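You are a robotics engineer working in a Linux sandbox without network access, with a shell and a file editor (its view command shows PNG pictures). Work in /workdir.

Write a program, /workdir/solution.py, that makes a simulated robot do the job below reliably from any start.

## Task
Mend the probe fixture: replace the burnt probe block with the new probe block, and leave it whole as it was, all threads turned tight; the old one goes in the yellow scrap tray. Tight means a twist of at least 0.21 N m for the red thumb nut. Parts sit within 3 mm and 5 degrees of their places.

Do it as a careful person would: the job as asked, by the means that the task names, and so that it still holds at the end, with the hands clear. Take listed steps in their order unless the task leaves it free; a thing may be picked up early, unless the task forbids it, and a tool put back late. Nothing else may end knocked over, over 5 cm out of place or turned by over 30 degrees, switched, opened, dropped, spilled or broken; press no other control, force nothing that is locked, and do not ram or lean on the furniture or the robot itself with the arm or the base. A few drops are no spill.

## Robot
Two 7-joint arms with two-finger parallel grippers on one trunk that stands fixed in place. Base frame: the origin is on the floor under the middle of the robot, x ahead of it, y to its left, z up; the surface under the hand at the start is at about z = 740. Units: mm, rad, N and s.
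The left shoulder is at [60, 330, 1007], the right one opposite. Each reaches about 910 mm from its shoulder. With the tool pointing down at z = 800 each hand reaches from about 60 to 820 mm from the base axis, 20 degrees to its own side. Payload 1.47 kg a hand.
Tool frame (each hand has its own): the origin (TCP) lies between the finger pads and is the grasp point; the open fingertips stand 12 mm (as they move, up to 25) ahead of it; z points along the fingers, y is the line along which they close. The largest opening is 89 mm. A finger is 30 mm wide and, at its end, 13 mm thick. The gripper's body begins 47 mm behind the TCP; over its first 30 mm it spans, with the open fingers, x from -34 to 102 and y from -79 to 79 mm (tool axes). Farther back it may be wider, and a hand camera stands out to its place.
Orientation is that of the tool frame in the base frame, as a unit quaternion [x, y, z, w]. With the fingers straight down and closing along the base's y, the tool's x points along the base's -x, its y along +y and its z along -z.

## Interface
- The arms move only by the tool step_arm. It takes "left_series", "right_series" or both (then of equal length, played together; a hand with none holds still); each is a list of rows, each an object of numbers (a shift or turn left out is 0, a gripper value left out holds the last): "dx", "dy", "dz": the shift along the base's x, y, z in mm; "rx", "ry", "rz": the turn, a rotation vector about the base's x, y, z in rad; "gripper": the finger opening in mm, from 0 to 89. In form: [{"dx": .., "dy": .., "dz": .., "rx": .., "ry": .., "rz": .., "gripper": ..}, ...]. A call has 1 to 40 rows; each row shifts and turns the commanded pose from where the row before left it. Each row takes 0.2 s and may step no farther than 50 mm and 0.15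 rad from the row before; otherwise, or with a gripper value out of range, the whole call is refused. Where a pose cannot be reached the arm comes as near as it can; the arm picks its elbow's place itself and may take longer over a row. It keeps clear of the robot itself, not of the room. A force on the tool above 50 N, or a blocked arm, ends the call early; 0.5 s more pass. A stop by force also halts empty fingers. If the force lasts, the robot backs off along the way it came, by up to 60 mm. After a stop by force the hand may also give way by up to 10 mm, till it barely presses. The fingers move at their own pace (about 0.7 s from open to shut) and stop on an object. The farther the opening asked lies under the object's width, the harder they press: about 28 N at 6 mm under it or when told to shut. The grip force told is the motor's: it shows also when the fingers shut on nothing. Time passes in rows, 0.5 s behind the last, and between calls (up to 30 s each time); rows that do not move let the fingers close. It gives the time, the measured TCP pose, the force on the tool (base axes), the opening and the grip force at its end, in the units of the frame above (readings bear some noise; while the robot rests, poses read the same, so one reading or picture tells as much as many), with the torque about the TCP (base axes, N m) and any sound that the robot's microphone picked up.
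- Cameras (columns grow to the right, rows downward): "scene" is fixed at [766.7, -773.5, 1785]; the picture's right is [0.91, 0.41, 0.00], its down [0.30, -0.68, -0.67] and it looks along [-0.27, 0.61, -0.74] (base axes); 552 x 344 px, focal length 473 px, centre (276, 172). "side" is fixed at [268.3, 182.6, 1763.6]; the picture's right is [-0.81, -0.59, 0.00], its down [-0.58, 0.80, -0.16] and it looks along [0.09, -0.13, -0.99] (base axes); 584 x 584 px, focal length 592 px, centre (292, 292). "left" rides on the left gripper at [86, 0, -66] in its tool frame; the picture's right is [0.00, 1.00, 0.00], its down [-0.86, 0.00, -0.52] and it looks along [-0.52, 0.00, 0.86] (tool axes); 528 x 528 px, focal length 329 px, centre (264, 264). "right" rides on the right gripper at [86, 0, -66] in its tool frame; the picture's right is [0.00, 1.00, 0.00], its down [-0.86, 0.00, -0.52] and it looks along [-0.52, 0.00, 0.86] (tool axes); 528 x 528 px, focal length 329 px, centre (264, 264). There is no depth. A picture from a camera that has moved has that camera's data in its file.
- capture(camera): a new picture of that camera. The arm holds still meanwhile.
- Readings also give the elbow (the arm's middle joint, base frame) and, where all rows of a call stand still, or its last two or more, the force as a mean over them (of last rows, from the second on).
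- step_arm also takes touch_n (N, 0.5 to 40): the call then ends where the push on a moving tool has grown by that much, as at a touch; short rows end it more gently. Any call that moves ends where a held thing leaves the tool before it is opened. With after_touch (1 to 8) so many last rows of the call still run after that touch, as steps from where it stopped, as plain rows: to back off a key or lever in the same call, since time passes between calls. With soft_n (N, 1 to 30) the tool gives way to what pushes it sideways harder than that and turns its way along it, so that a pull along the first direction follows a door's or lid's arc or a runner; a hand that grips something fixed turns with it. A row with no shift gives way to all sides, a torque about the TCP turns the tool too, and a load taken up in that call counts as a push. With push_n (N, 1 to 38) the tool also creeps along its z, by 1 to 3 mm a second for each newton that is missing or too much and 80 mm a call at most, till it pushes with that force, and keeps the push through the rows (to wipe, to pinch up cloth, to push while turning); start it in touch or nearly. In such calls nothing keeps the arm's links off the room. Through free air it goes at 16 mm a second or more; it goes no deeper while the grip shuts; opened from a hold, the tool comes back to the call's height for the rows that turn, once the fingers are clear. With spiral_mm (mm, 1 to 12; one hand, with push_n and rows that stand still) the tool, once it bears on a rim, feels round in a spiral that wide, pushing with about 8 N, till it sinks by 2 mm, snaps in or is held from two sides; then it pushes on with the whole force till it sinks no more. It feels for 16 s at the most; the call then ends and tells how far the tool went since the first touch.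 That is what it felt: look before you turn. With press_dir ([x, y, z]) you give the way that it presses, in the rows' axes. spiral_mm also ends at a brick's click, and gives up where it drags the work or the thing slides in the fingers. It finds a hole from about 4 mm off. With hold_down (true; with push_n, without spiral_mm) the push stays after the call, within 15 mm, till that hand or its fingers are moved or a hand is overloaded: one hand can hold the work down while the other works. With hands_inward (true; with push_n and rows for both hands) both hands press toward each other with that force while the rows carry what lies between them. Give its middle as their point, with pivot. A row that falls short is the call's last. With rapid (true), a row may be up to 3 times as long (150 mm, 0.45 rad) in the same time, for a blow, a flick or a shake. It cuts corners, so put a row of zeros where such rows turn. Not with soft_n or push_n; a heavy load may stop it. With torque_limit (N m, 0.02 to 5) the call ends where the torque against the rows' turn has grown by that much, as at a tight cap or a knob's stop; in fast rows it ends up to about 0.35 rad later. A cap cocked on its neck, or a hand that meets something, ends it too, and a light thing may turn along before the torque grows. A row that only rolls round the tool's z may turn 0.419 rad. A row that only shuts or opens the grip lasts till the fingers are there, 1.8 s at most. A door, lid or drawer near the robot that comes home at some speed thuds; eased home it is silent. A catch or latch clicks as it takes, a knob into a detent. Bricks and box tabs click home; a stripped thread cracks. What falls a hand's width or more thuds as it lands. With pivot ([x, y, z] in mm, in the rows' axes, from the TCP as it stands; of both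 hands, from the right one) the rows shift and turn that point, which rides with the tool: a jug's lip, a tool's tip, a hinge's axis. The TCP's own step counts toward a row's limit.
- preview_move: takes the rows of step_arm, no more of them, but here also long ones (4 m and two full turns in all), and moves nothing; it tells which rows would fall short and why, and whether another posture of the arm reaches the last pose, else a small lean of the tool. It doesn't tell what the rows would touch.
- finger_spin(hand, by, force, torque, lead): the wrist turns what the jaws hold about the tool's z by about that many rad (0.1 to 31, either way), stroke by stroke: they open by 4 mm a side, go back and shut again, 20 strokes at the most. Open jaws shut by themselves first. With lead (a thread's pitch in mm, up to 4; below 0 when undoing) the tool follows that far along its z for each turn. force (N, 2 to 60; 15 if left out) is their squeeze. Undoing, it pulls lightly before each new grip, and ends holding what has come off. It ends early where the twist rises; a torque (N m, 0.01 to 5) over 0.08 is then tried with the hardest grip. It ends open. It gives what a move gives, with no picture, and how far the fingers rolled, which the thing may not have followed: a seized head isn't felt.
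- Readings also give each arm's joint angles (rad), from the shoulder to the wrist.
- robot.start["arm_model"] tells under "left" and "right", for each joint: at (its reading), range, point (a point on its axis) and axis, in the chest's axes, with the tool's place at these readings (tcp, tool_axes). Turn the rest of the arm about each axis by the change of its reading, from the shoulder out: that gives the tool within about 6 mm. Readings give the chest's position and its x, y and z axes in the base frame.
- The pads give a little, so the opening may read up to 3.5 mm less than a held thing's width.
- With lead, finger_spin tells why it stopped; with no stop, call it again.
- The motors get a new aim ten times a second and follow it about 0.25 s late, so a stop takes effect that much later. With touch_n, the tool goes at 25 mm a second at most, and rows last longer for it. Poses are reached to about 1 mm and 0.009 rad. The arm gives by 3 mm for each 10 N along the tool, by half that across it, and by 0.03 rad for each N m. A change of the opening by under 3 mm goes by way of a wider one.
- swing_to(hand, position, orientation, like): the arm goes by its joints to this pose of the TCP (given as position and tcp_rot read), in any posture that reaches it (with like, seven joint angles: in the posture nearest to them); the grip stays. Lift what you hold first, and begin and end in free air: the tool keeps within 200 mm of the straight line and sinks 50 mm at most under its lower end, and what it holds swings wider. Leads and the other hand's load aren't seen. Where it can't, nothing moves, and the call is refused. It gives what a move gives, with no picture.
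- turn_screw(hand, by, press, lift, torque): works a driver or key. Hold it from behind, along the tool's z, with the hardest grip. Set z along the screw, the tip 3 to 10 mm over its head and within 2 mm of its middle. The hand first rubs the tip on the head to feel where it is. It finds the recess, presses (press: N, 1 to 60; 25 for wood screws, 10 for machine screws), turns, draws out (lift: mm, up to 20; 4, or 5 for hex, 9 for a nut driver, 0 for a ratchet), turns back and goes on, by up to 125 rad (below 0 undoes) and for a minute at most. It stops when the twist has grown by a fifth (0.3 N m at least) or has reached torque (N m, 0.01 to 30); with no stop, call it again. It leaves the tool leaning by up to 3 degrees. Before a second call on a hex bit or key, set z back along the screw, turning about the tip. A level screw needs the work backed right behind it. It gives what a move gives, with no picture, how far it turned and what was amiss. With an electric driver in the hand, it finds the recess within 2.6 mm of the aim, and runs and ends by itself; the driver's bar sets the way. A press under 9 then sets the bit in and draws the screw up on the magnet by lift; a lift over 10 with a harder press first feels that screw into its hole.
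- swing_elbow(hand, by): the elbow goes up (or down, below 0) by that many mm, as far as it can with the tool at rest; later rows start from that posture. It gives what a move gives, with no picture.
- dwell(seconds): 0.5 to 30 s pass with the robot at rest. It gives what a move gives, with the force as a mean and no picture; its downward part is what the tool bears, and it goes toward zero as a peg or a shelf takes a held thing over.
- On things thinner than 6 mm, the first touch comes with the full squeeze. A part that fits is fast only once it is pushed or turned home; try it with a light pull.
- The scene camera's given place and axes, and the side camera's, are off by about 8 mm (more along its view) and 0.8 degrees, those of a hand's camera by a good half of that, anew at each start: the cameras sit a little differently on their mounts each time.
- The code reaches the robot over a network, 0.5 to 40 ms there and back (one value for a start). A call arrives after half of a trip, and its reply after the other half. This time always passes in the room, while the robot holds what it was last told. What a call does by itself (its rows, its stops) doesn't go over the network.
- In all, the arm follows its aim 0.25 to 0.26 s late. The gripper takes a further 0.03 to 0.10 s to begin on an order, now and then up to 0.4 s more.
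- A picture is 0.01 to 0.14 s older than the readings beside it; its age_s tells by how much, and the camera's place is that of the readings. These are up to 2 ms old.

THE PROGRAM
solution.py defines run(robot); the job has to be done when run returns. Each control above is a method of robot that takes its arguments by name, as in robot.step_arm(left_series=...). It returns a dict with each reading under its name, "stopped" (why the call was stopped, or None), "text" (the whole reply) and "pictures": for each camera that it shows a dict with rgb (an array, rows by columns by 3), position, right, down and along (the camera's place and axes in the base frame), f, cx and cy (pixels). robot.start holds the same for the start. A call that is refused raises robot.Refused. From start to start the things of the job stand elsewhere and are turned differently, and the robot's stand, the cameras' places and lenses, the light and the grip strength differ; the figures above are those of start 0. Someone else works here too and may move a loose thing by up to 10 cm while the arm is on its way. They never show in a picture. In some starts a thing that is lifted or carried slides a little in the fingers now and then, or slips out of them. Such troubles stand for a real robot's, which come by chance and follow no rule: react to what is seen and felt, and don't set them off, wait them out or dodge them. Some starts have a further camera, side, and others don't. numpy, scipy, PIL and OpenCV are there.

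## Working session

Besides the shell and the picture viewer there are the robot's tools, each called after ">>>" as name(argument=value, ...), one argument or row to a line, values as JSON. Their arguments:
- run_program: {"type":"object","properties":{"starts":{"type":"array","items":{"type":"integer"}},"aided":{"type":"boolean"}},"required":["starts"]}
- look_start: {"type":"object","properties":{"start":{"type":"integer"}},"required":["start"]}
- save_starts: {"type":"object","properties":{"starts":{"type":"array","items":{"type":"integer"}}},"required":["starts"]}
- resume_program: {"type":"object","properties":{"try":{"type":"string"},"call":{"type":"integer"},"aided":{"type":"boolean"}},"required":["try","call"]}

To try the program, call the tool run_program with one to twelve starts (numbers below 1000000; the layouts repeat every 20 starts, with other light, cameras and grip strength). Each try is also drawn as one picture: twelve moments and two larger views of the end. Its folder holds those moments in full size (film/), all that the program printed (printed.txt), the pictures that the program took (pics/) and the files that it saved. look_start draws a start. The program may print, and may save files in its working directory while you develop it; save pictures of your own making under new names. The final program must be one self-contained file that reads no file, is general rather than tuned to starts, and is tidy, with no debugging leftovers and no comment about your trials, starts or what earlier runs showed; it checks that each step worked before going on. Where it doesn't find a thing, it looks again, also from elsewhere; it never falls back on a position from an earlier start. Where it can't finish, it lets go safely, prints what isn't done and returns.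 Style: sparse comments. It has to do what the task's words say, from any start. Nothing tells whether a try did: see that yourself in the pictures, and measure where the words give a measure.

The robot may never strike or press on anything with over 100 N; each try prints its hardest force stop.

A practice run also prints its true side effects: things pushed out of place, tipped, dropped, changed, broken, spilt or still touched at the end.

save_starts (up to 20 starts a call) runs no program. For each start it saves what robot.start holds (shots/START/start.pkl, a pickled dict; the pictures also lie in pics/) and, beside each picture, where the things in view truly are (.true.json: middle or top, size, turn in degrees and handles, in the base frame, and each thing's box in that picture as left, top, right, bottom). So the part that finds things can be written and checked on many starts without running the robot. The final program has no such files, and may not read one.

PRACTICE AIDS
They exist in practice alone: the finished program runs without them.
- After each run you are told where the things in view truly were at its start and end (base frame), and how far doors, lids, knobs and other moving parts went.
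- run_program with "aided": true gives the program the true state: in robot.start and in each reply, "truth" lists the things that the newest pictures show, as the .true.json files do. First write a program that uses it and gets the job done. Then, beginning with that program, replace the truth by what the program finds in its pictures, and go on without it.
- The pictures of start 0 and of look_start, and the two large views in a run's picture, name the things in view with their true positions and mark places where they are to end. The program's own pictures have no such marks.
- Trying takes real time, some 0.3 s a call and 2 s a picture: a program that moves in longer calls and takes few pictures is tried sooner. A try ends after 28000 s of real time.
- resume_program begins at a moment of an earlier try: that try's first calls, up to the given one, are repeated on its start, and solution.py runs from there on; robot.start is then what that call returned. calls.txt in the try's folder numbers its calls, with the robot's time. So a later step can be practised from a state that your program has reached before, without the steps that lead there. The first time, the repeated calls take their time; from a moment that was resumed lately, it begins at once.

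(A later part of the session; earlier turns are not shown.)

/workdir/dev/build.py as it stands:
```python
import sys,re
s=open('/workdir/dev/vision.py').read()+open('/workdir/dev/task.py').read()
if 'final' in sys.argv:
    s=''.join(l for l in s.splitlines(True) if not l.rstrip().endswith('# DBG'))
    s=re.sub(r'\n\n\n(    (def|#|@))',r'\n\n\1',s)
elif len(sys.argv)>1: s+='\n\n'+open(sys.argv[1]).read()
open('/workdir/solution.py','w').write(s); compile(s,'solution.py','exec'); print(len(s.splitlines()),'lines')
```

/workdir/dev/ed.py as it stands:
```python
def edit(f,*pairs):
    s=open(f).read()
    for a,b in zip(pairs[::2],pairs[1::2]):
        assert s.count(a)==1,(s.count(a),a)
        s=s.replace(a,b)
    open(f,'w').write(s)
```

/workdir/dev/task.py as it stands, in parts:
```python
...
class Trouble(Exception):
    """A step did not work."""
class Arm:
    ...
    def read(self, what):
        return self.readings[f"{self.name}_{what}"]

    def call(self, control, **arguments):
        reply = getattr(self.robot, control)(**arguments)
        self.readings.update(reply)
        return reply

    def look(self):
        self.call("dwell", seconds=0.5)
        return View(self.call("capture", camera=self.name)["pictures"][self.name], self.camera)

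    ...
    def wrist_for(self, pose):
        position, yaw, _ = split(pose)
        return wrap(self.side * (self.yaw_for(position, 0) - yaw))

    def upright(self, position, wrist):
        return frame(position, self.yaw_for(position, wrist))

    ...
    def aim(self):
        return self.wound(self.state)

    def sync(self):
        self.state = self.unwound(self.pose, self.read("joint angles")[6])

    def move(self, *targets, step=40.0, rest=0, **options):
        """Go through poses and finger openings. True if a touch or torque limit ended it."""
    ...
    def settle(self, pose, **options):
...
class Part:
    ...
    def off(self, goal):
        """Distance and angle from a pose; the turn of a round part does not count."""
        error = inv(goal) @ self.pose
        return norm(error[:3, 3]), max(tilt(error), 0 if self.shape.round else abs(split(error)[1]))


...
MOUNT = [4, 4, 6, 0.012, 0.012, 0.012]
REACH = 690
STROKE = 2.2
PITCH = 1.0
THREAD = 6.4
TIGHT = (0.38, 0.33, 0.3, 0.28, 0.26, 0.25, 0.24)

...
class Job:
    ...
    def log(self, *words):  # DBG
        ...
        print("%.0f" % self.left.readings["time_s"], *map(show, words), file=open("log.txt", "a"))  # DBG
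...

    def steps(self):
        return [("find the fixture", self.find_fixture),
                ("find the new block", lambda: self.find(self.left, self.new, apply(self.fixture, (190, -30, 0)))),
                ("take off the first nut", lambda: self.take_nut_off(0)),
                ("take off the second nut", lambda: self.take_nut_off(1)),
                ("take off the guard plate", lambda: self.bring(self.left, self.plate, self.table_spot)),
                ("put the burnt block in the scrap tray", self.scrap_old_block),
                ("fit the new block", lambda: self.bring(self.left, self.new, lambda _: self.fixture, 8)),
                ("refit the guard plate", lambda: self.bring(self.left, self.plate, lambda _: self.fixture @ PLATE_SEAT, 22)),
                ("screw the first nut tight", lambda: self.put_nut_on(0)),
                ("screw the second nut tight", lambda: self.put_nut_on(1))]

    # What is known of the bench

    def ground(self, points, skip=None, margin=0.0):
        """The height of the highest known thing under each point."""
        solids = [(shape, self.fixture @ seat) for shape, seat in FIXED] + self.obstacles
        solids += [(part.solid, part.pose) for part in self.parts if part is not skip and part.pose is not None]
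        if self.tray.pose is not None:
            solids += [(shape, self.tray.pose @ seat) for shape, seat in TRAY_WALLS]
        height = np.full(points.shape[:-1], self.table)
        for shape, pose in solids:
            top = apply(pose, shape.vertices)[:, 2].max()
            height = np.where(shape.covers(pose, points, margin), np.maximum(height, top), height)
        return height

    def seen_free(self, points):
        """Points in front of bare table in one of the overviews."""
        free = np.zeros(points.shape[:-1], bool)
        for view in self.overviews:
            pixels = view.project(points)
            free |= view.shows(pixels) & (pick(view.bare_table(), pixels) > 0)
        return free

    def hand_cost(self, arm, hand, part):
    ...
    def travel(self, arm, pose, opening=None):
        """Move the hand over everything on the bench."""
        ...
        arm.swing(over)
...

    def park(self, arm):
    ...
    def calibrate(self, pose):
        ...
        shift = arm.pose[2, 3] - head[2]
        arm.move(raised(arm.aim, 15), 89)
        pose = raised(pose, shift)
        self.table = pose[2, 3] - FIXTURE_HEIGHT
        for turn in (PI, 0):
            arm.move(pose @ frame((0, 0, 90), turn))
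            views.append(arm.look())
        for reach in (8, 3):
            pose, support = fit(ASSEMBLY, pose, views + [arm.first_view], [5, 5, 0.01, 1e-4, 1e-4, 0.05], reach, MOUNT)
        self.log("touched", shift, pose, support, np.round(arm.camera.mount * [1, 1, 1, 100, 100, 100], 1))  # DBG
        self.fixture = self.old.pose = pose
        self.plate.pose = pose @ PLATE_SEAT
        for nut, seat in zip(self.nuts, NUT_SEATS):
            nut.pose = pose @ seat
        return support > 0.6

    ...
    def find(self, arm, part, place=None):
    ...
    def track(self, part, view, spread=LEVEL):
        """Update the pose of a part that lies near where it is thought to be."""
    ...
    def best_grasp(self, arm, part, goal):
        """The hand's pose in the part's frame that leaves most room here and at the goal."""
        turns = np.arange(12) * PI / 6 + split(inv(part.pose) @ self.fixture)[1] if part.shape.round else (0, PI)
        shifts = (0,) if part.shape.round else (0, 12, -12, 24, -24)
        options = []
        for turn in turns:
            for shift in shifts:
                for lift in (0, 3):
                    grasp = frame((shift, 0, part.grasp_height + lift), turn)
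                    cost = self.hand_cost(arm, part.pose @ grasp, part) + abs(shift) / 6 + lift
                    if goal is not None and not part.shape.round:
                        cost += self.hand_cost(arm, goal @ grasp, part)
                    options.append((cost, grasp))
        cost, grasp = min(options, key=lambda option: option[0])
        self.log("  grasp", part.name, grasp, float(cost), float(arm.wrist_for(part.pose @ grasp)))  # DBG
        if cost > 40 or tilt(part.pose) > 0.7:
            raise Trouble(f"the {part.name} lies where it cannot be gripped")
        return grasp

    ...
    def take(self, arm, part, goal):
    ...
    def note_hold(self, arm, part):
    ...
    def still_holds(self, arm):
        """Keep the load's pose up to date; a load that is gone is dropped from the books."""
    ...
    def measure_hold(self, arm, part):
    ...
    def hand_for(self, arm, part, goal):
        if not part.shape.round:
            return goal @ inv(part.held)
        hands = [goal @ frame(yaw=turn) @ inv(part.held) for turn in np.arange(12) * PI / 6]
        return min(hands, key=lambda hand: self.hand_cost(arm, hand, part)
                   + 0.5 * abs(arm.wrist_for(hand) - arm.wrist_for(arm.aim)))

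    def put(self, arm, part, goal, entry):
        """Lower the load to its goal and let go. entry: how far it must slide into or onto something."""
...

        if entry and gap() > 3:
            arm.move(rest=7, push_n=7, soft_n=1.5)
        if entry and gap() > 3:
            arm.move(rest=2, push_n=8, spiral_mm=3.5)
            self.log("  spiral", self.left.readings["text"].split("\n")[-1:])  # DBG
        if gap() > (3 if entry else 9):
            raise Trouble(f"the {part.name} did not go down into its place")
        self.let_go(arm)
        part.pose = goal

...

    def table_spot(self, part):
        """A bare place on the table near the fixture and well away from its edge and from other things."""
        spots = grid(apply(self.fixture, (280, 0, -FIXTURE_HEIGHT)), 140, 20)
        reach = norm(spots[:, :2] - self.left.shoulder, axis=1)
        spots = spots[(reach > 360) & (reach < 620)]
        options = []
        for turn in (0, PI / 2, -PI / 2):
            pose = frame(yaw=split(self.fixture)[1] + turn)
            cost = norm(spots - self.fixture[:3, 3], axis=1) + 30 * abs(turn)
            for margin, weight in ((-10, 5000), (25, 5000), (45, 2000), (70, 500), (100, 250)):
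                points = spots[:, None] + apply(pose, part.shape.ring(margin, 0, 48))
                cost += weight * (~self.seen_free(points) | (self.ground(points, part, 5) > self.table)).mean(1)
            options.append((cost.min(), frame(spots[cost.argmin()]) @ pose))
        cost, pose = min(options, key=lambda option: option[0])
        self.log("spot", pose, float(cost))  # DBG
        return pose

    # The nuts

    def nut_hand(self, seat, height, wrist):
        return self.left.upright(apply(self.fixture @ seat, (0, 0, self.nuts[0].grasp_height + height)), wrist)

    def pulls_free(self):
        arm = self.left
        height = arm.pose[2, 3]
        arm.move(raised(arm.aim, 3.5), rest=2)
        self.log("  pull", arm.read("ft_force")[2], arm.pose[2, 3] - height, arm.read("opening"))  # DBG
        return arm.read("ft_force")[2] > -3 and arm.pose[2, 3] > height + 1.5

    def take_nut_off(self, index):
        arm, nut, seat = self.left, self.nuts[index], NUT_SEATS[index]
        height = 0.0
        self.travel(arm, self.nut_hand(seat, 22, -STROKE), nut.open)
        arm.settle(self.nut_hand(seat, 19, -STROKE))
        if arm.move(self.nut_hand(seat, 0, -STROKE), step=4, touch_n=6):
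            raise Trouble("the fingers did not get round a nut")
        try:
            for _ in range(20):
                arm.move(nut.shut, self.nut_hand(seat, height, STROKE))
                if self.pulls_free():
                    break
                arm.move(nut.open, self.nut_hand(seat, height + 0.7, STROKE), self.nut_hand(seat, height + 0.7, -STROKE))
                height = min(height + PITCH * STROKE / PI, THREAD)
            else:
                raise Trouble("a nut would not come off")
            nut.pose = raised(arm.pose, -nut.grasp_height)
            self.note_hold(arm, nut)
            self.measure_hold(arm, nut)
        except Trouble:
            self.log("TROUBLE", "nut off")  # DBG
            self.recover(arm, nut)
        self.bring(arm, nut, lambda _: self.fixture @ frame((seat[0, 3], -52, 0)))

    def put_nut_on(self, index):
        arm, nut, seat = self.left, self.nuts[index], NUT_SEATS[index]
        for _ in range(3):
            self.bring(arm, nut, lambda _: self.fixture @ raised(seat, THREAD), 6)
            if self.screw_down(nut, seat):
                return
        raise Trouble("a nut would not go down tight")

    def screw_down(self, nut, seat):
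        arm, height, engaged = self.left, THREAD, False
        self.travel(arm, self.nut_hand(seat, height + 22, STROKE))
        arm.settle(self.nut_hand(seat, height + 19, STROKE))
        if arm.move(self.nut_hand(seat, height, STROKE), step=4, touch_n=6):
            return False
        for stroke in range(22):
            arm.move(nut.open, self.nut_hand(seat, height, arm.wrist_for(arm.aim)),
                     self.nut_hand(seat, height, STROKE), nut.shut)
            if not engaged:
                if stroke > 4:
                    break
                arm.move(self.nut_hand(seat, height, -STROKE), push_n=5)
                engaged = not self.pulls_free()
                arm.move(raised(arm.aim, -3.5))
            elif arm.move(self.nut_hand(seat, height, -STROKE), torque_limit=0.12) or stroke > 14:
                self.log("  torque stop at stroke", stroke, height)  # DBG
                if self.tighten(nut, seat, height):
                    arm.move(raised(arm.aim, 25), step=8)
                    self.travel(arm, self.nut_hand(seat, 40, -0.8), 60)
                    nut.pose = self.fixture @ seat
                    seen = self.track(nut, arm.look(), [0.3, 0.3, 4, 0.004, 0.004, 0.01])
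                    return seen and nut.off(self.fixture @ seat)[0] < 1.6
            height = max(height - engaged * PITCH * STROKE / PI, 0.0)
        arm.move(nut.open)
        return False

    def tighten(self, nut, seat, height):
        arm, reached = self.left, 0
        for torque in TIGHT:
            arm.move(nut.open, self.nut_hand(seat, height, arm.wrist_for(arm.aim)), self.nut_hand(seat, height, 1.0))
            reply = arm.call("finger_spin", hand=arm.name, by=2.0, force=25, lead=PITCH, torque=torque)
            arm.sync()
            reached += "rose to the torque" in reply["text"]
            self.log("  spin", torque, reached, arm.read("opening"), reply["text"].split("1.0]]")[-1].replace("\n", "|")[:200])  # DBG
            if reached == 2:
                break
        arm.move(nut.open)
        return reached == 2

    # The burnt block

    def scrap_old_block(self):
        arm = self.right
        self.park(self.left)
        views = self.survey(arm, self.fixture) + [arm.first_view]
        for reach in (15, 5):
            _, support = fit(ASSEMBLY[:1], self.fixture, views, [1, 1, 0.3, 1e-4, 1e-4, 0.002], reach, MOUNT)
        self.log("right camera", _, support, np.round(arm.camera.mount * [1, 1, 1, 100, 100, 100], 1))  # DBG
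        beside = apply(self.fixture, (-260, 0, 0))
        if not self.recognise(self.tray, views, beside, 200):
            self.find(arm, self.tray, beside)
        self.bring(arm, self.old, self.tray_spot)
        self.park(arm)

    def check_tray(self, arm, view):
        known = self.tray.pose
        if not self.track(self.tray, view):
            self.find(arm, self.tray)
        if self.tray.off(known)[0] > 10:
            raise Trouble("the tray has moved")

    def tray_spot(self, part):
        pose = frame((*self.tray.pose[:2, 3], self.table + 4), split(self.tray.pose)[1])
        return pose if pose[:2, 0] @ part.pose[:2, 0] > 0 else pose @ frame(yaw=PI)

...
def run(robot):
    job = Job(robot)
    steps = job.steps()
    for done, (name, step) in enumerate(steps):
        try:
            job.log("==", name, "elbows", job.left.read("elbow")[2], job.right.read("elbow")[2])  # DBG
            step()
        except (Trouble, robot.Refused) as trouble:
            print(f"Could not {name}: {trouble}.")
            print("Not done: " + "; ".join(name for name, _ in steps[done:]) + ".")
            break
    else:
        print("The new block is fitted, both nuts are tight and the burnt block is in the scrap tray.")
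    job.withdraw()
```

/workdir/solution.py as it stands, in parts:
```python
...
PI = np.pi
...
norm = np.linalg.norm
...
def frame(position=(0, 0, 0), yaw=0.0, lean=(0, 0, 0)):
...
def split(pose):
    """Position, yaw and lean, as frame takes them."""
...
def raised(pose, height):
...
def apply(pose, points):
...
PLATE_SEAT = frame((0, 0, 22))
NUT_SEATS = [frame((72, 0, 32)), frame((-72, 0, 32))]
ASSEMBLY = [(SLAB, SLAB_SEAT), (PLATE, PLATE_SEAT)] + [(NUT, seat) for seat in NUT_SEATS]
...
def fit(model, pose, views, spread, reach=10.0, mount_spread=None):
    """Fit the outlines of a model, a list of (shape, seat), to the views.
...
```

```bash
cd /workdir && python3 - <<'E'
import sys,re; sys.path.insert(0,'dev')
from ed import edit
s=open('dev/task.py').read()
def between(a,b): return s[s.index(a):s.index(b)]
edit('dev/task.py',
between('    def steps(self):','    # What is known'),
'''    def steps(self):
        left, persist = self.left, self.persist
        return [("find the fixture", self.find_fixture),
                ("find the new block", lambda: self.find(left, self.new, apply(self.fixture, (190, -30, 0)))),
                ("take off the first nut", lambda: persist(left, self.nuts[0], self.take_nut_off)),
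                ("take off the second nut", lambda: persist(left, self.nuts[1], self.take_nut_off)),
                ("take off the guard plate", lambda: persist(left, self.plate, self.lay_aside)),
                ("put the burnt block in the scrap tray", self.scrap_old_block),
                ("fit the new block", lambda: persist(left, self.new, self.bring, self.fixture, 8)),
                ("refit the guard plate", lambda: persist(left, self.plate, self.bring, self.fixture @ PLATE_SEAT, 22)),
                ("screw the first nut tight", lambda: persist(left, self.nuts[0], self.put_nut_on)),
                ("screw the second nut tight", lambda: persist(left, self.nuts[1], self.put_nut_on))]

    def persist(self, arm, part, action, *arguments):
        """Do something with a part, and look for the part anew whenever it gets away."""
        for attempt in range(TRIES):
            try:
                if attempt:
                    self.recover(arm, part)
                return action(arm, part, *arguments)
            except Trouble:
                self.log("TROUBLE", __import__("sys").exc_info()[1])  # DBG
                if attempt == TRIES - 1:
                    raise

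    def recover(self, arm, part):
        if self.still_holds(arm):
            arm.move(raised(arm.aim, 4), step=2)
        else:
            arm.move(max(part.open, arm.read("opening")))
            arm.move(raised(arm.aim, 30), step=10)
            self.find(arm, part)

''',
'REACH = 690\n','TRIES = 8\nREACH = 690\n',
between('        self.let_go(arm)\n        part.pose = goal','    def table_spot'),
'''        self.let_go(arm, part.open)
        part.pose = goal

    def let_go(self, arm, opening):
        arm.load = None
        arm.move(opening)
        arm.move(raised(arm.aim, 22), step=8)
        arm.move(raised(arm.aim, 30))

    def bring(self, arm, part, goal, entry=0):
        if not arm.load:
            self.take(arm, part, goal)
        self.put(arm, part, goal, entry)
        seen = self.track(part, arm.look(), [3, 3, 1.5, 0.02, 0.02, 0.05])
        distance, angle = part.off(goal)
        if not seen or distance > (3 if entry else 8) or angle > (0.07 if entry else 0.2):
            raise Trouble(f"the {part.name} is not in its place")
        part.pose = frame((*part.pose[:2, 3], goal[2, 3]), split(part.pose)[1])

''',
'''    def table_spot(self, part):
        """A bare place on the table near the fixture and well away from its edge and from other things."""
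''','''    def lay_aside(self, arm, part):
        """Bring the part to bare table near the fixture, well away from the edge and from other things."""
''',
'norm(spots[:, :2] - self.left.shoulder, axis=1)\n        spots = spots[(','norm(spots[:, :2] - arm.shoulder, axis=1)\n        spots = spots[(',
'''        self.log("spot", pose, float(cost))  # DBG
        return pose
''','''        self.log("spot", pose, float(cost))  # DBG
        self.bring(arm, part, pose)
''',
'''        cost, pose = min(options, key=lambda option: option[0])
        self.log("spot", pose, float(cost))''','''        _, pose = min(options, key=lambda option: option[0])
        self.log("spot", pose, float(_))''',
between('    # The nuts\n','    # The burnt block'),
'''    # The nuts

    def seat_of(self, nut):
        return self.fixture @ NUT_SEATS[self.nuts.index(nut)]

    def on_stud(self, arm, nut):
        return not arm.load and nut.off(self.seat_of(nut))[0] < THREAD + 3

    def nut_hand(self, arm, nut, height, wrist):
        return arm.upright(apply(self.seat_of(nut), (0, 0, nut.grasp_height + height)), wrist)

    def reach_round(self, arm, nut, wrist):
        """Lower the open fingers round a nut on its stud; gives its height over the plate."""
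        height = np.clip(nut.pose[2, 3] - self.seat_of(nut)[2, 3], 0, THREAD)
        self.travel(arm, self.nut_hand(arm, nut, height + 22, wrist), nut.open)
        arm.settle(self.nut_hand(arm, nut, height + 19, wrist))
        if arm.move(self.nut_hand(arm, nut, height, wrist), step=4, touch_n=6):
            raise Trouble("the fingers did not get round a nut")
        return height

    def regrip(self, arm, nut, height, wrist):
        arm.move(nut.open, *(self.nut_hand(arm, nut, height, turn) for turn in (arm.wrist_for(arm.aim), wrist)))

    def pulls_free(self, arm):
        height = arm.pose[2, 3]
        arm.move(raised(arm.aim, 3.5), rest=2)
        self.log("  pull", arm.read("ft_force")[2], arm.pose[2, 3] - height, arm.read("opening"))  # DBG
        return arm.read("ft_force")[2] > -3 and arm.pose[2, 3] > height + 1.5

    def hold_nut(self, arm, nut):
        nut.pose = raised(arm.pose, -nut.grasp_height)
        self.note_hold(arm, nut)
        self.measure_hold(arm, nut)

    def take_nut_off(self, arm, nut):
        if self.on_stud(arm, nut):
            self.unscrew(arm, nut)
        self.bring(arm, nut, self.seat_of(nut) @ frame((0, -52, -32)))

    def unscrew(self, arm, nut):
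        height = self.reach_round(arm, nut, -STROKE)
        for _ in range(20):
            arm.move(nut.shut, self.nut_hand(arm, nut, height, STROKE))
            if self.pulls_free(arm):
                return self.hold_nut(arm, nut)
            height = min(height + RISE, THREAD)
            self.regrip(arm, nut, height, -STROKE)
        raise Trouble("a nut would not come off")

    def put_nut_on(self, arm, nut):
        seat = self.seat_of(nut)
        if not self.on_stud(arm, nut):
            self.bring(arm, nut, raised(seat, THREAD), 6)
        self.screw_down(arm, nut)
        self.tighten(arm, nut)
        arm.move(raised(arm.aim, 25), step=8)
        self.travel(arm, self.nut_hand(arm, nut, 40, -0.8), 60)
        nut.pose = seat
        if not self.track(nut, arm.look(), [0.3, 0.3, 4, 0.004, 0.004, 0.01]) or nut.off(seat)[0] > 1.6:
            raise Trouble("a nut is not down on the plate")

    def screw_down(self, arm, nut):
        height = self.reach_round(arm, nut, STROKE)
        for _ in range(4):
            arm.move(nut.shut)
            arm.move(self.nut_hand(arm, nut, height, -STROKE), push_n=5)
            if not self.pulls_free(arm):
                break
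            arm.move(raised(arm.aim, -3.5))
            self.regrip(arm, nut, height, STROKE)
        else:
            arm.move(nut.shut)
            self.hold_nut(arm, nut)
            raise Trouble("a nut would not take the thread")
        arm.move(raised(arm.aim, -3.5))
        for _ in range(14):
            height = max(height - RISE, 0.0)
            self.regrip(arm, nut, height, STROKE)
            arm.move(nut.shut)
            if arm.move(self.nut_hand(arm, nut, height, -STROKE), torque_limit=0.12):
                self.log("  torque stop at stroke", _ + 1, height)  # DBG
                return

    def tighten(self, arm, nut):
        """Turn until the twist has twice reached what was asked, asking less where the fingers slip."""
        reached = 0
        for torque in TIGHT:
            self.regrip(arm, nut, 0.8, 1.0)
            reply = arm.call("finger_spin", hand=arm.name, by=2.0, force=25, lead=PITCH, torque=torque)
            arm.sync()
            reached += "rose to the torque" in reply["text"]
            self.log("  spin", torque, reached, arm.read("opening"), reply["text"].split("1.0]]")[-1].replace("\\n", "|")[:200])  # DBG
            if reached == 2:
                return arm.move(nut.open)
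        raise Trouble("a nut would not turn tight")

''',
'THREAD = 6.4\n','RISE = PITCH * STROKE / PI\nTHREAD = 6.4\n',
'TIGHT = (0.38, 0.33, 0.3, 0.28, 0.26, 0.25, 0.24)','TIGHT = (0.38, 0.33, 0.3, 0.28, 0.27, 0.26, 0.25, 0.25, 0.24, 0.24)',
'        self.bring(arm, self.old, self.tray_spot)\n','        self.persist(arm, self.old, self.put_in_tray)\n',
between('    def tray_spot(self','\n\ndef run'),
'''    def put_in_tray(self, arm, part):
        pose = frame((*self.tray.pose[:2, 3], self.table + 4), split(self.tray.pose)[1])
        self.bring(arm, part, pose if pose[:2, 0] @ part.pose[:2, 0] > 0 else pose @ frame(yaw=PI))

    def withdraw(self, arm):
        """Set down whatever the fingers still hold and take the hand out of the way."""
        if arm.read("gripper_force") > 5 and arm.read("opening") > 10:
            arm.move(raised(arm.aim, self.table + 20 - arm.aim[2, 3]), step=2, touch_n=4)
            self.let_go(arm, min(arm.read("opening") + 14, 89))
        self.park(arm)
''',
'''    job.withdraw()''','''    for arm in (job.right, job.left):
        try:
            job.withdraw(arm)
        except (Trouble, robot.Refused) as trouble:
            print(f"The {arm.name} hand could not withdraw: {trouble}.")''',
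'''                    if goal is not None and not part.shape.round:
''','''                    if not part.shape.round:
''',
'''            pose, support = fit(ASSEMBLY, pose, views + [arm.first_view], [5, 5, 0.01, 1e-4, 1e-4, 0.05], reach, MOUNT)
''','''            pose, support = fit(ASSEMBLY, pose, [*views, arm.first_view], [5, 5, 0.01, 1e-4, 1e-4, 0.05], reach, MOUNT)
''',
)
E
python3 dev/build.py final; awk 'length>120{print FNR": "$0}' solution.py; python3 -m pyflakes solution.py 2>&1 | head
```

```text
999 lines
211:             _, labels = cv2.connectedComponents(cv2.morphologyEx(plain, cv2.MORPH_OPEN, np.ones((9, 9))), connectivity=4)
267:     near = sum(np.maximum(view.votes(shape.colour, spots[:, None] + probes * [0.5, 0.5, 1]), 0).sum(1) for view in views)
python3.13: No module named pyflakes
```

```bash
cd /workdir && wc -l dev/*.py solution.py && cat dev/vision.py
```

```text
     7 dev/build.py
    25 dev/draw.py
     6 dev/ed.py
    24 dev/rec.py
    14 dev/t_col.py
    53 dev/t_dims.py
     9 dev/t_hand.py
    35 dev/t_lens.py
    22 dev/t_local.py
    14 dev/t_old.py
    27 dev/t_start.py
     9 dev/t_tray.py
    13 dev/t_wall.py
    28 dev/tail.py
    18 dev/tail_hook.py
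    54 dev/tail_torque.py
   729 dev/task.py
   295 dev/vision.py
   999 solution.py
  2381 total
"""Mend the probe fixture: swap the burnt probe block for the new one."""
import cv2
import numpy as np
from scipy.spatial.transform import Rotation

PI = np.pi
FLIP = np.diag([-1.0, 1.0, -1.0])  # tool axes to hand axes, whose z is up when the fingers point down
inv = np.linalg.inv
norm = np.linalg.norm


# Geometry: poses are 4 x 4 matrices in the base frame.

def frame(position=(0, 0, 0), yaw=0.0, lean=(0, 0, 0)):
    pose = np.eye(4)
    c, s = np.cos(yaw), np.sin(yaw)
    pose[:3, :3] = cv2.Rodrigues(np.array(lean, float))[0] @ [[c, -s, 0], [s, c, 0], [0, 0, 1]]
    pose[:3, 3] = position
    return pose


def split(pose):
    """Position, yaw and lean, as frame takes them."""
    axis = np.array([-pose[1, 2], pose[0, 2], 0.0])
    lean = axis * tilt(pose) / max(norm(axis), 1e-9)
    level = frame(lean=-lean) @ pose
    return pose[:3, 3].copy(), np.arctan2(level[1, 0], level[0, 0]), lean


def tilt(pose):
    return np.arctan2(norm(pose[:2, 2]), pose[2, 2])


def nudged(pose, change):
    return pose @ frame(change[:3], lean=change[3:6])


def raised(pose, height):
    return frame((0, 0, height)) @ pose


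def apply(pose, points):
    return np.asarray(points, float) @ pose[:3, :3].T + pose[:3, 3]


def wrap(angle):
    return (angle + PI) % (2 * PI) - PI


class Shape:
    """A convex solid of one colour, standing on its origin, with rounded corners and bevelled edges."""

    def __init__(self, colour, length, width, height, corner=0.0, bevel=0.0, foot=None):
        self.colour, self.half, self.height = colour, np.array([length, width]) / 2, height
        self.round = corner * 2 >= length
        rise, inset = foot or (bevel, bevel)
        levels = {(0.0, inset), (rise, 0.0), (height - bevel, 0.0), (height, bevel)}
        arc = np.linspace(0, PI / 2, 8 if self.round else 3)
        vertices = []
        for z, cut in levels:
            radius = max(corner - cut, 0.0)
            quarter = self.half - cut - radius + radius * np.c_[np.cos(arc), np.sin(arc)]
            vertices += [(x * i, y * j, z) for x, y in quarter for i in (-1, 1) for j in (-1, 1)]
        self.vertices = np.unique(np.round(vertices, 3), axis=0)
        xs, ys = (np.linspace(-half, half, int(half / 6) + 2) for half in self.half)
        self.base = np.array([(x, y, 0) for x in xs for y in ys]) * (0.75 if self.round else 1)

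    def ring(self, margin=0.0, z=0.0, count=24):
        angle = np.arange(count) * 2 * PI / count
        unit = np.c_[np.cos(angle), np.sin(angle)]
        if not self.round:
            unit /= np.abs(unit).max(1, keepdims=True)
        return np.c_[unit * (self.half + margin), np.full(count, z)]

    def covers(self, pose, points, margin=0.0):
        """Which points lie over or under the solid."""
        hull = cv2.convexHull(apply(pose, self.vertices)[:, :2].astype(np.float32))[:, 0]
        along = np.roll(hull, -1, 0) - hull
        normal = np.c_[along[:, 1], -along[:, 0]] / (norm(along, axis=1)[:, None] + 1e-9)
        return (points[..., :2] @ normal.T - (hull * normal).sum(1)).max(-1) <= margin


SLAB = Shape("brown", 216, 146, 5, bevel=0.4)
PLATE = Shape("green", 176, 56, 10)
NUT = Shape("red", 27.7, 27.7, 19.1, corner=13.85, foot=(7.6, 6))
BLOCK = Shape("beige", 90, 44, 22, corner=1.0, bevel=0.7)
TRAY = Shape("yellow", 156, 126, 30, corner=7, bevel=2, foot=(3, 3))
PINNED_BLOCK = Shape(None, 90, 44, 36)
BLOCK_IN_POCKET = [(Shape("beige", 90, 44, 15, corner=1.0, bevel=0.7), frame((0, 0, 7)))]
TRAY_WALLS = [(Shape(None, 160, 130, 4), frame())]
TRAY_WALLS += [(Shape(None, 8, 130, 28), frame((x, 0, 0))) for x in (-76, 76)]
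TRAY_WALLS += [(Shape(None, 160, 8, 28), frame((0, y, 0))) for y in (-61, 61)]

# The fixture's frame lies in the middle of its top, with x toward the red mark.
FIXTURE_HEIGHT = 50
SLAB_SEAT = frame((0, 0, -SLAB.height))
PLATE_SEAT = frame((0, 0, 22))
NUT_SEATS = [frame((72, 0, 32)), frame((-72, 0, 32))]
ASSEMBLY = [(SLAB, SLAB_SEAT), (PLATE, PLATE_SEAT)] + [(NUT, seat) for seat in NUT_SEATS]
FIXED = [(Shape(None, 226, 156, FIXTURE_HEIGHT), frame((0, 0, -FIXTURE_HEIGHT))),
         (Shape(None, 280, 30, 10), frame((0, 0, -FIXTURE_HEIGHT))), (Shape(None, 100, 52, 8), frame())]
FIXED += [(Shape(None, 8, 8, 44), frame((x, 0, 0))) for x in (-72, 72)]
RED_MARK = [(x, y, 0) for x in (38, 44) for y in (36, 42, 48)]
RED_STRIPE = [(41, y, 22) for y in range(-16, 17, 4)]


# Seeing

class Camera:
    def __init__(self, picture):
        rgb = picture["rgb"][::3, ::3].reshape(-1, 3).astype(np.float32)
        high, low = rgb.max(1), rgb.min(1)
        grey = np.median(rgb[(high > 60) & (high - low < 0.25 * high)], 0)
        self.balance = grey.mean() / grey
        self.mount = np.zeros(6)


class View:
    def __init__(self, picture, camera):
        self.camera, self.f = camera, picture["f"]
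        self.centre = np.array([picture["cx"], picture["cy"]]) - 0.5
        self.nominal = frame(picture["position"])
        u, _, v = np.linalg.svd(np.c_[picture["right"], picture["down"], picture["along"]])
        self.nominal[:3, :3] = u @ v
        self.rgb = (picture["rgb"] * camera.balance / 255).astype(np.float32)
        self.size = np.array(self.rgb.shape[1::-1])
        smooth = cv2.GaussianBlur(self.rgb, (0, 0), 0.7)
        hue, sat, val = cv2.split(cv2.cvtColor(smooth, cv2.COLOR_RGB2HSV))
        warm = smooth[..., 0] > 1.21 * smooth[..., 1]
        grey = (sat < 0.1) & (val > 0.22)
        self.level = np.median(val[grey]) if grey.sum() > 2000 else 0.6
        self.sat, self.val = sat, val
        dark = (val < 0.5 * self.level) & (sat * val < 0.06 * self.level) | (val < 0.22 * self.level)
        dark[:int(0.52 * self.size[1])] = False
        self.fingers = cv2.dilate(cv2.morphologyEx(dark.astype(np.uint8), cv2.MORPH_OPEN, np.ones((5, 5))),
                                  np.ones((3, 3))).astype(np.float32)
        red = ((hue < 14) | (hue > 335)) & (sat > 0.22)
        masks = {"red": red,
                 "green": (hue > 70) & (hue < 180) & (sat > 0.14),
                 "brown": (hue > 16) & (hue < 38) & (sat > 0.3),
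                 "yellow": (hue > 34) & (hue < 58) & (sat > 0.55),
                 "beige": (hue > 20) & (hue < 62) & (sat > 0.11) & (sat < 0.46) & ~warm
                 & (sat * val > 0.05 * self.level) | red}
        self.masks = {name: (mask & ~dark & (val > 0.15 * self.level)).astype(np.float32)
                      for name, mask in masks.items()}

    @property
    def pose(self):
        return nudged(self.nominal, self.camera.mount)

    def project(self, points, pose=None):
        pose = self.pose if pose is None else pose
        local = (points - pose[:3, 3]) @ pose[:3, :3]
        return local[..., :2] / np.maximum(local[..., 2:], 1.0) * self.f + self.centre

    def shows(self, pixels, border=2):
        inside = ((pixels > border) & (pixels < self.size - 1 - border)).all(-1)
        return inside & (pick(self.fingers, pixels) == 0)

    def votes(self, colour, points):
        """1 where a point has the colour, -1 where it has not, 0 where it is out of sight."""
        pixels = self.project(points)
        return (2 * pick(self.masks[colour], pixels) - 1) * self.shows(pixels)

    def edges(self, shape, pose, reach):
        """Look for the shape's outline within reach (mm) of where it would be at this pose."""
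        corners = self.project(apply(pose, shape.vertices))
        hull = cv2.convexHull(corners.astype(np.float32), returnPoints=False).ravel()
        a, b = hull, np.roll(hull, -1)
        along = corners[b] - corners[a]
        length = norm(along, axis=1)
        ends = np.cumsum(np.minimum(length, 600))
        station = np.arange(0.5, 120) * ends[-1] / 120
        side = np.searchsorted(ends, station)
        share = (1 - (ends[side] - station) / np.minimum(length[side], 600))[:, None]
        points = shape.vertices[a[side]] * (1 - share) + shape.vertices[b[side]] * share
        normal = np.c_[along[side, 1], -along[side, 0]] / length[side, None]
        pixels = self.project(apply(pose, points))
        distance = norm(pose[:3, 3] - self.pose[:3, 3])
        span = int(np.clip(reach * self.f / distance, 3, 45))
        steps = np.arange(-span - 3, span + 3.01, 0.5)
        k = np.arange(6, len(steps) - 6)

        def either_side(image):
            total = np.cumsum(sample(image, pixels, normal, np.r_[steps[0], steps]), 1)
            return (total[:, k - 1] - total[:, k - 6]) / 5, (total[:, k + 7] - total[:, k + 2]) / 5

        within, beyond = either_side(self.masks[shape.colour])
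        contrast = norm(np.subtract(*either_side(self.rgb)), axis=2) / self.level
        score = within * (0.4 * (1 - beyond) + 0.6 * contrast / (contrast + 0.08))
        best = (score - 0.15 * np.abs(steps[k]) / span).argmax(1)
        found = pixels + steps[k][best, None] * normal
        strip = sample(self.rgb, found, normal, np.arange(-3, 3.01, 0.25))
        inner, outer = strip[:, :3].mean(1, keepdims=True), strip[:, -3:].mean(1, keepdims=True)
        blend = ((strip - outer) * (inner - outer)).sum(2) / (((inner - outer) ** 2).sum(2) + 1e-9)
        found += (np.clip(blend, 0, 1).sum(1, keepdims=True) * 0.25 - 3.125) * normal
        good = (score.max(1) > 0.36) & self.shows(found + 3 * normal) & self.shows(found)
        visible = self.shows(pixels + 3 * normal) & self.shows(pixels)
        weight = np.sqrt(min(1.0, ends[-1] / 120 / 4))
        return points[good], found[good], normal[good] * weight, weight, visible.sum()

    def hide(self, shape, pose):
        hull = cv2.convexHull(self.project(apply(pose, shape.vertices)).astype(np.int32))
        cv2.fillConvexPoly(self.fingers, hull, 1.0)

    def bare_table(self):
        if "table" not in self.masks:
            light = np.log(cv2.GaussianBlur(self.val, (0, 0), 1.3) + 0.02)
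            slope = np.hypot(*np.gradient(light))
            plain = ((self.sat < 0.11) & (self.val > 0.45 * self.level) & (slope < 0.022)).astype(np.uint8)
            _, labels = cv2.connectedComponents(cv2.morphologyEx(plain, cv2.MORPH_OPEN, np.ones((9, 9))), connectivity=4)
            areas = np.bincount(labels[:self.size[1] * 2 // 3].ravel(), minlength=2)
            table = (labels == 1 + areas[1:].argmax()).astype(np.uint8)
            self.masks["table"] = cv2.morphologyEx(table, cv2.MORPH_CLOSE, np.ones((11, 11))).astype(np.float32)
        return self.masks["table"]


def pick(image, pixels):
    column, row = np.moveaxis(np.clip(pixels + 0.5, 0, np.array(image.shape[1::-1]) - 1).astype(int), -1, 0)
    return image[row, column]


def sample(image, pixels, normal, steps):
    where = (pixels[:, None] + steps[:, None] * normal[:, None]).astype(np.float32)
    return cv2.remap(image, where, None, cv2.INTER_LINEAR, borderMode=cv2.BORDER_REPLICATE)


def fit(model, pose, views, spread, reach=10.0, mount_spread=None):
    """Fit the outlines of a model, a list of (shape, seat), to the views.

    spread: how far the pose may be off, in its own axes. With mount_spread the camera is calibrated too.
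    Returns the pose and the share of the visible outline that was found.
    """
    camera = views[0].camera
    mount = camera.mount.copy()
    scale = np.r_[spread, mount_spread] if mount_spread is not None else np.array(spread, float)
    x = np.zeros(len(scale))

    def misses(x, edges):
        change = x * scale
        placed = nudged(pose, change)
        eyes = {view: nudged(view.nominal, mount + change[6:]) if len(x) > 6 else view.pose for view in views}
        return np.concatenate([((view.project(apply(placed @ seat, points), eyes[view]) - found) * normal).sum(1)
                               for view, seat, (points, found, normal, _, _) in edges])

    for width in (reach, 0.7 * reach, 0.4 * reach, 0.2 * reach, 1.0, 1.0):
        placed = nudged(pose, x * scale)
        edges = [(view, seat, view.edges(shape, placed @ seat, width)) for view in views for shape, seat in model]
        for _ in range(4):
            miss = misses(x, edges)
            if len(miss) < 10:
                return pose, 0.0
            slope = np.array([(misses(x + 1e-4 * unit, edges) - miss) / 1e-4 for unit in np.eye(len(x))]).T
            trust = 1 / (1 + (miss / max(0.5, 1.5 * np.median(np.abs(miss)) * (width > 1))) ** 2)
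            x -= np.linalg.solve(slope.T * trust @ slope + np.eye(len(x)), slope.T * trust @ miss + x)
        if len(x) > 6:
            camera.mount = mount + (x * scale)[6:]
    weights = np.concatenate([np.full(len(e[0]), e[3]) for _, _, e in edges])
    hits = (np.abs(misses(x, edges)) < 1.3 * weights).sum()
    return nudged(pose, x * scale), hits / max(sum(e[4] for _, _, e in edges), 40 * len(edges))


def search(model, views, spots, count=4):
    """The level poses at these spots that best match the model's colours."""
    shape, seat = model[0]
    probes = apply(seat, shape.ring(-0.35 * shape.half.min(), shape.height / 2, 8))
    near = sum(np.maximum(view.votes(shape.colour, spots[:, None] + probes * [0.5, 0.5, 1]), 0).sum(1) for view in views)
    spots = spots[np.argsort(-near)[:min(1500, (near > 0).sum())]]
    if not len(spots):
        return []
    yaws = [0.0] if shape.round else np.arange(18) * PI / 18
    scores = np.zeros((len(spots), len(yaws)))
    for i, yaw in enumerate(yaws):
        for shape, seat in model:
            for sign, margin in ((1, -5), (-1, 4 + 0.35 * shape.height)):
                points = spots[:, None] + apply(frame(yaw=yaw) @ seat, shape.ring(margin, 0.6 * shape.height, 16))
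                scores[:, i] += sign * sum(view.votes(shape.colour, points).mean(1) for view in views)
    poses = []
    while len(poses) < count and scores.max() > 0:
        spot, turn = np.unravel_index(scores.argmax(), scores.shape)
        poses.append(frame(spots[spot], yaws[turn]))
        scores[norm(spots[:, :2] - spots[spot, :2], axis=1) < 25] = 0
    return poses


def grid(centre, radius, step):
    steps = np.arange(-radius, radius + 1, step)
    return np.array(centre, float)[:3] + np.array([(x, y, 0) for x in steps for y in steps])


def toward_red(pose, points, views):
    """The pose or its half turn, whichever has these points red; None if neither has."""
    options = [pose, pose @ frame(yaw=PI)]
    reds = [sum((view.votes("red", apply(option, points)) > 0).mean() for view in views) for option in options]
    return options[int(np.argmax(reds))] if abs(reds[0] - reds[1]) > 0.3 else None
```

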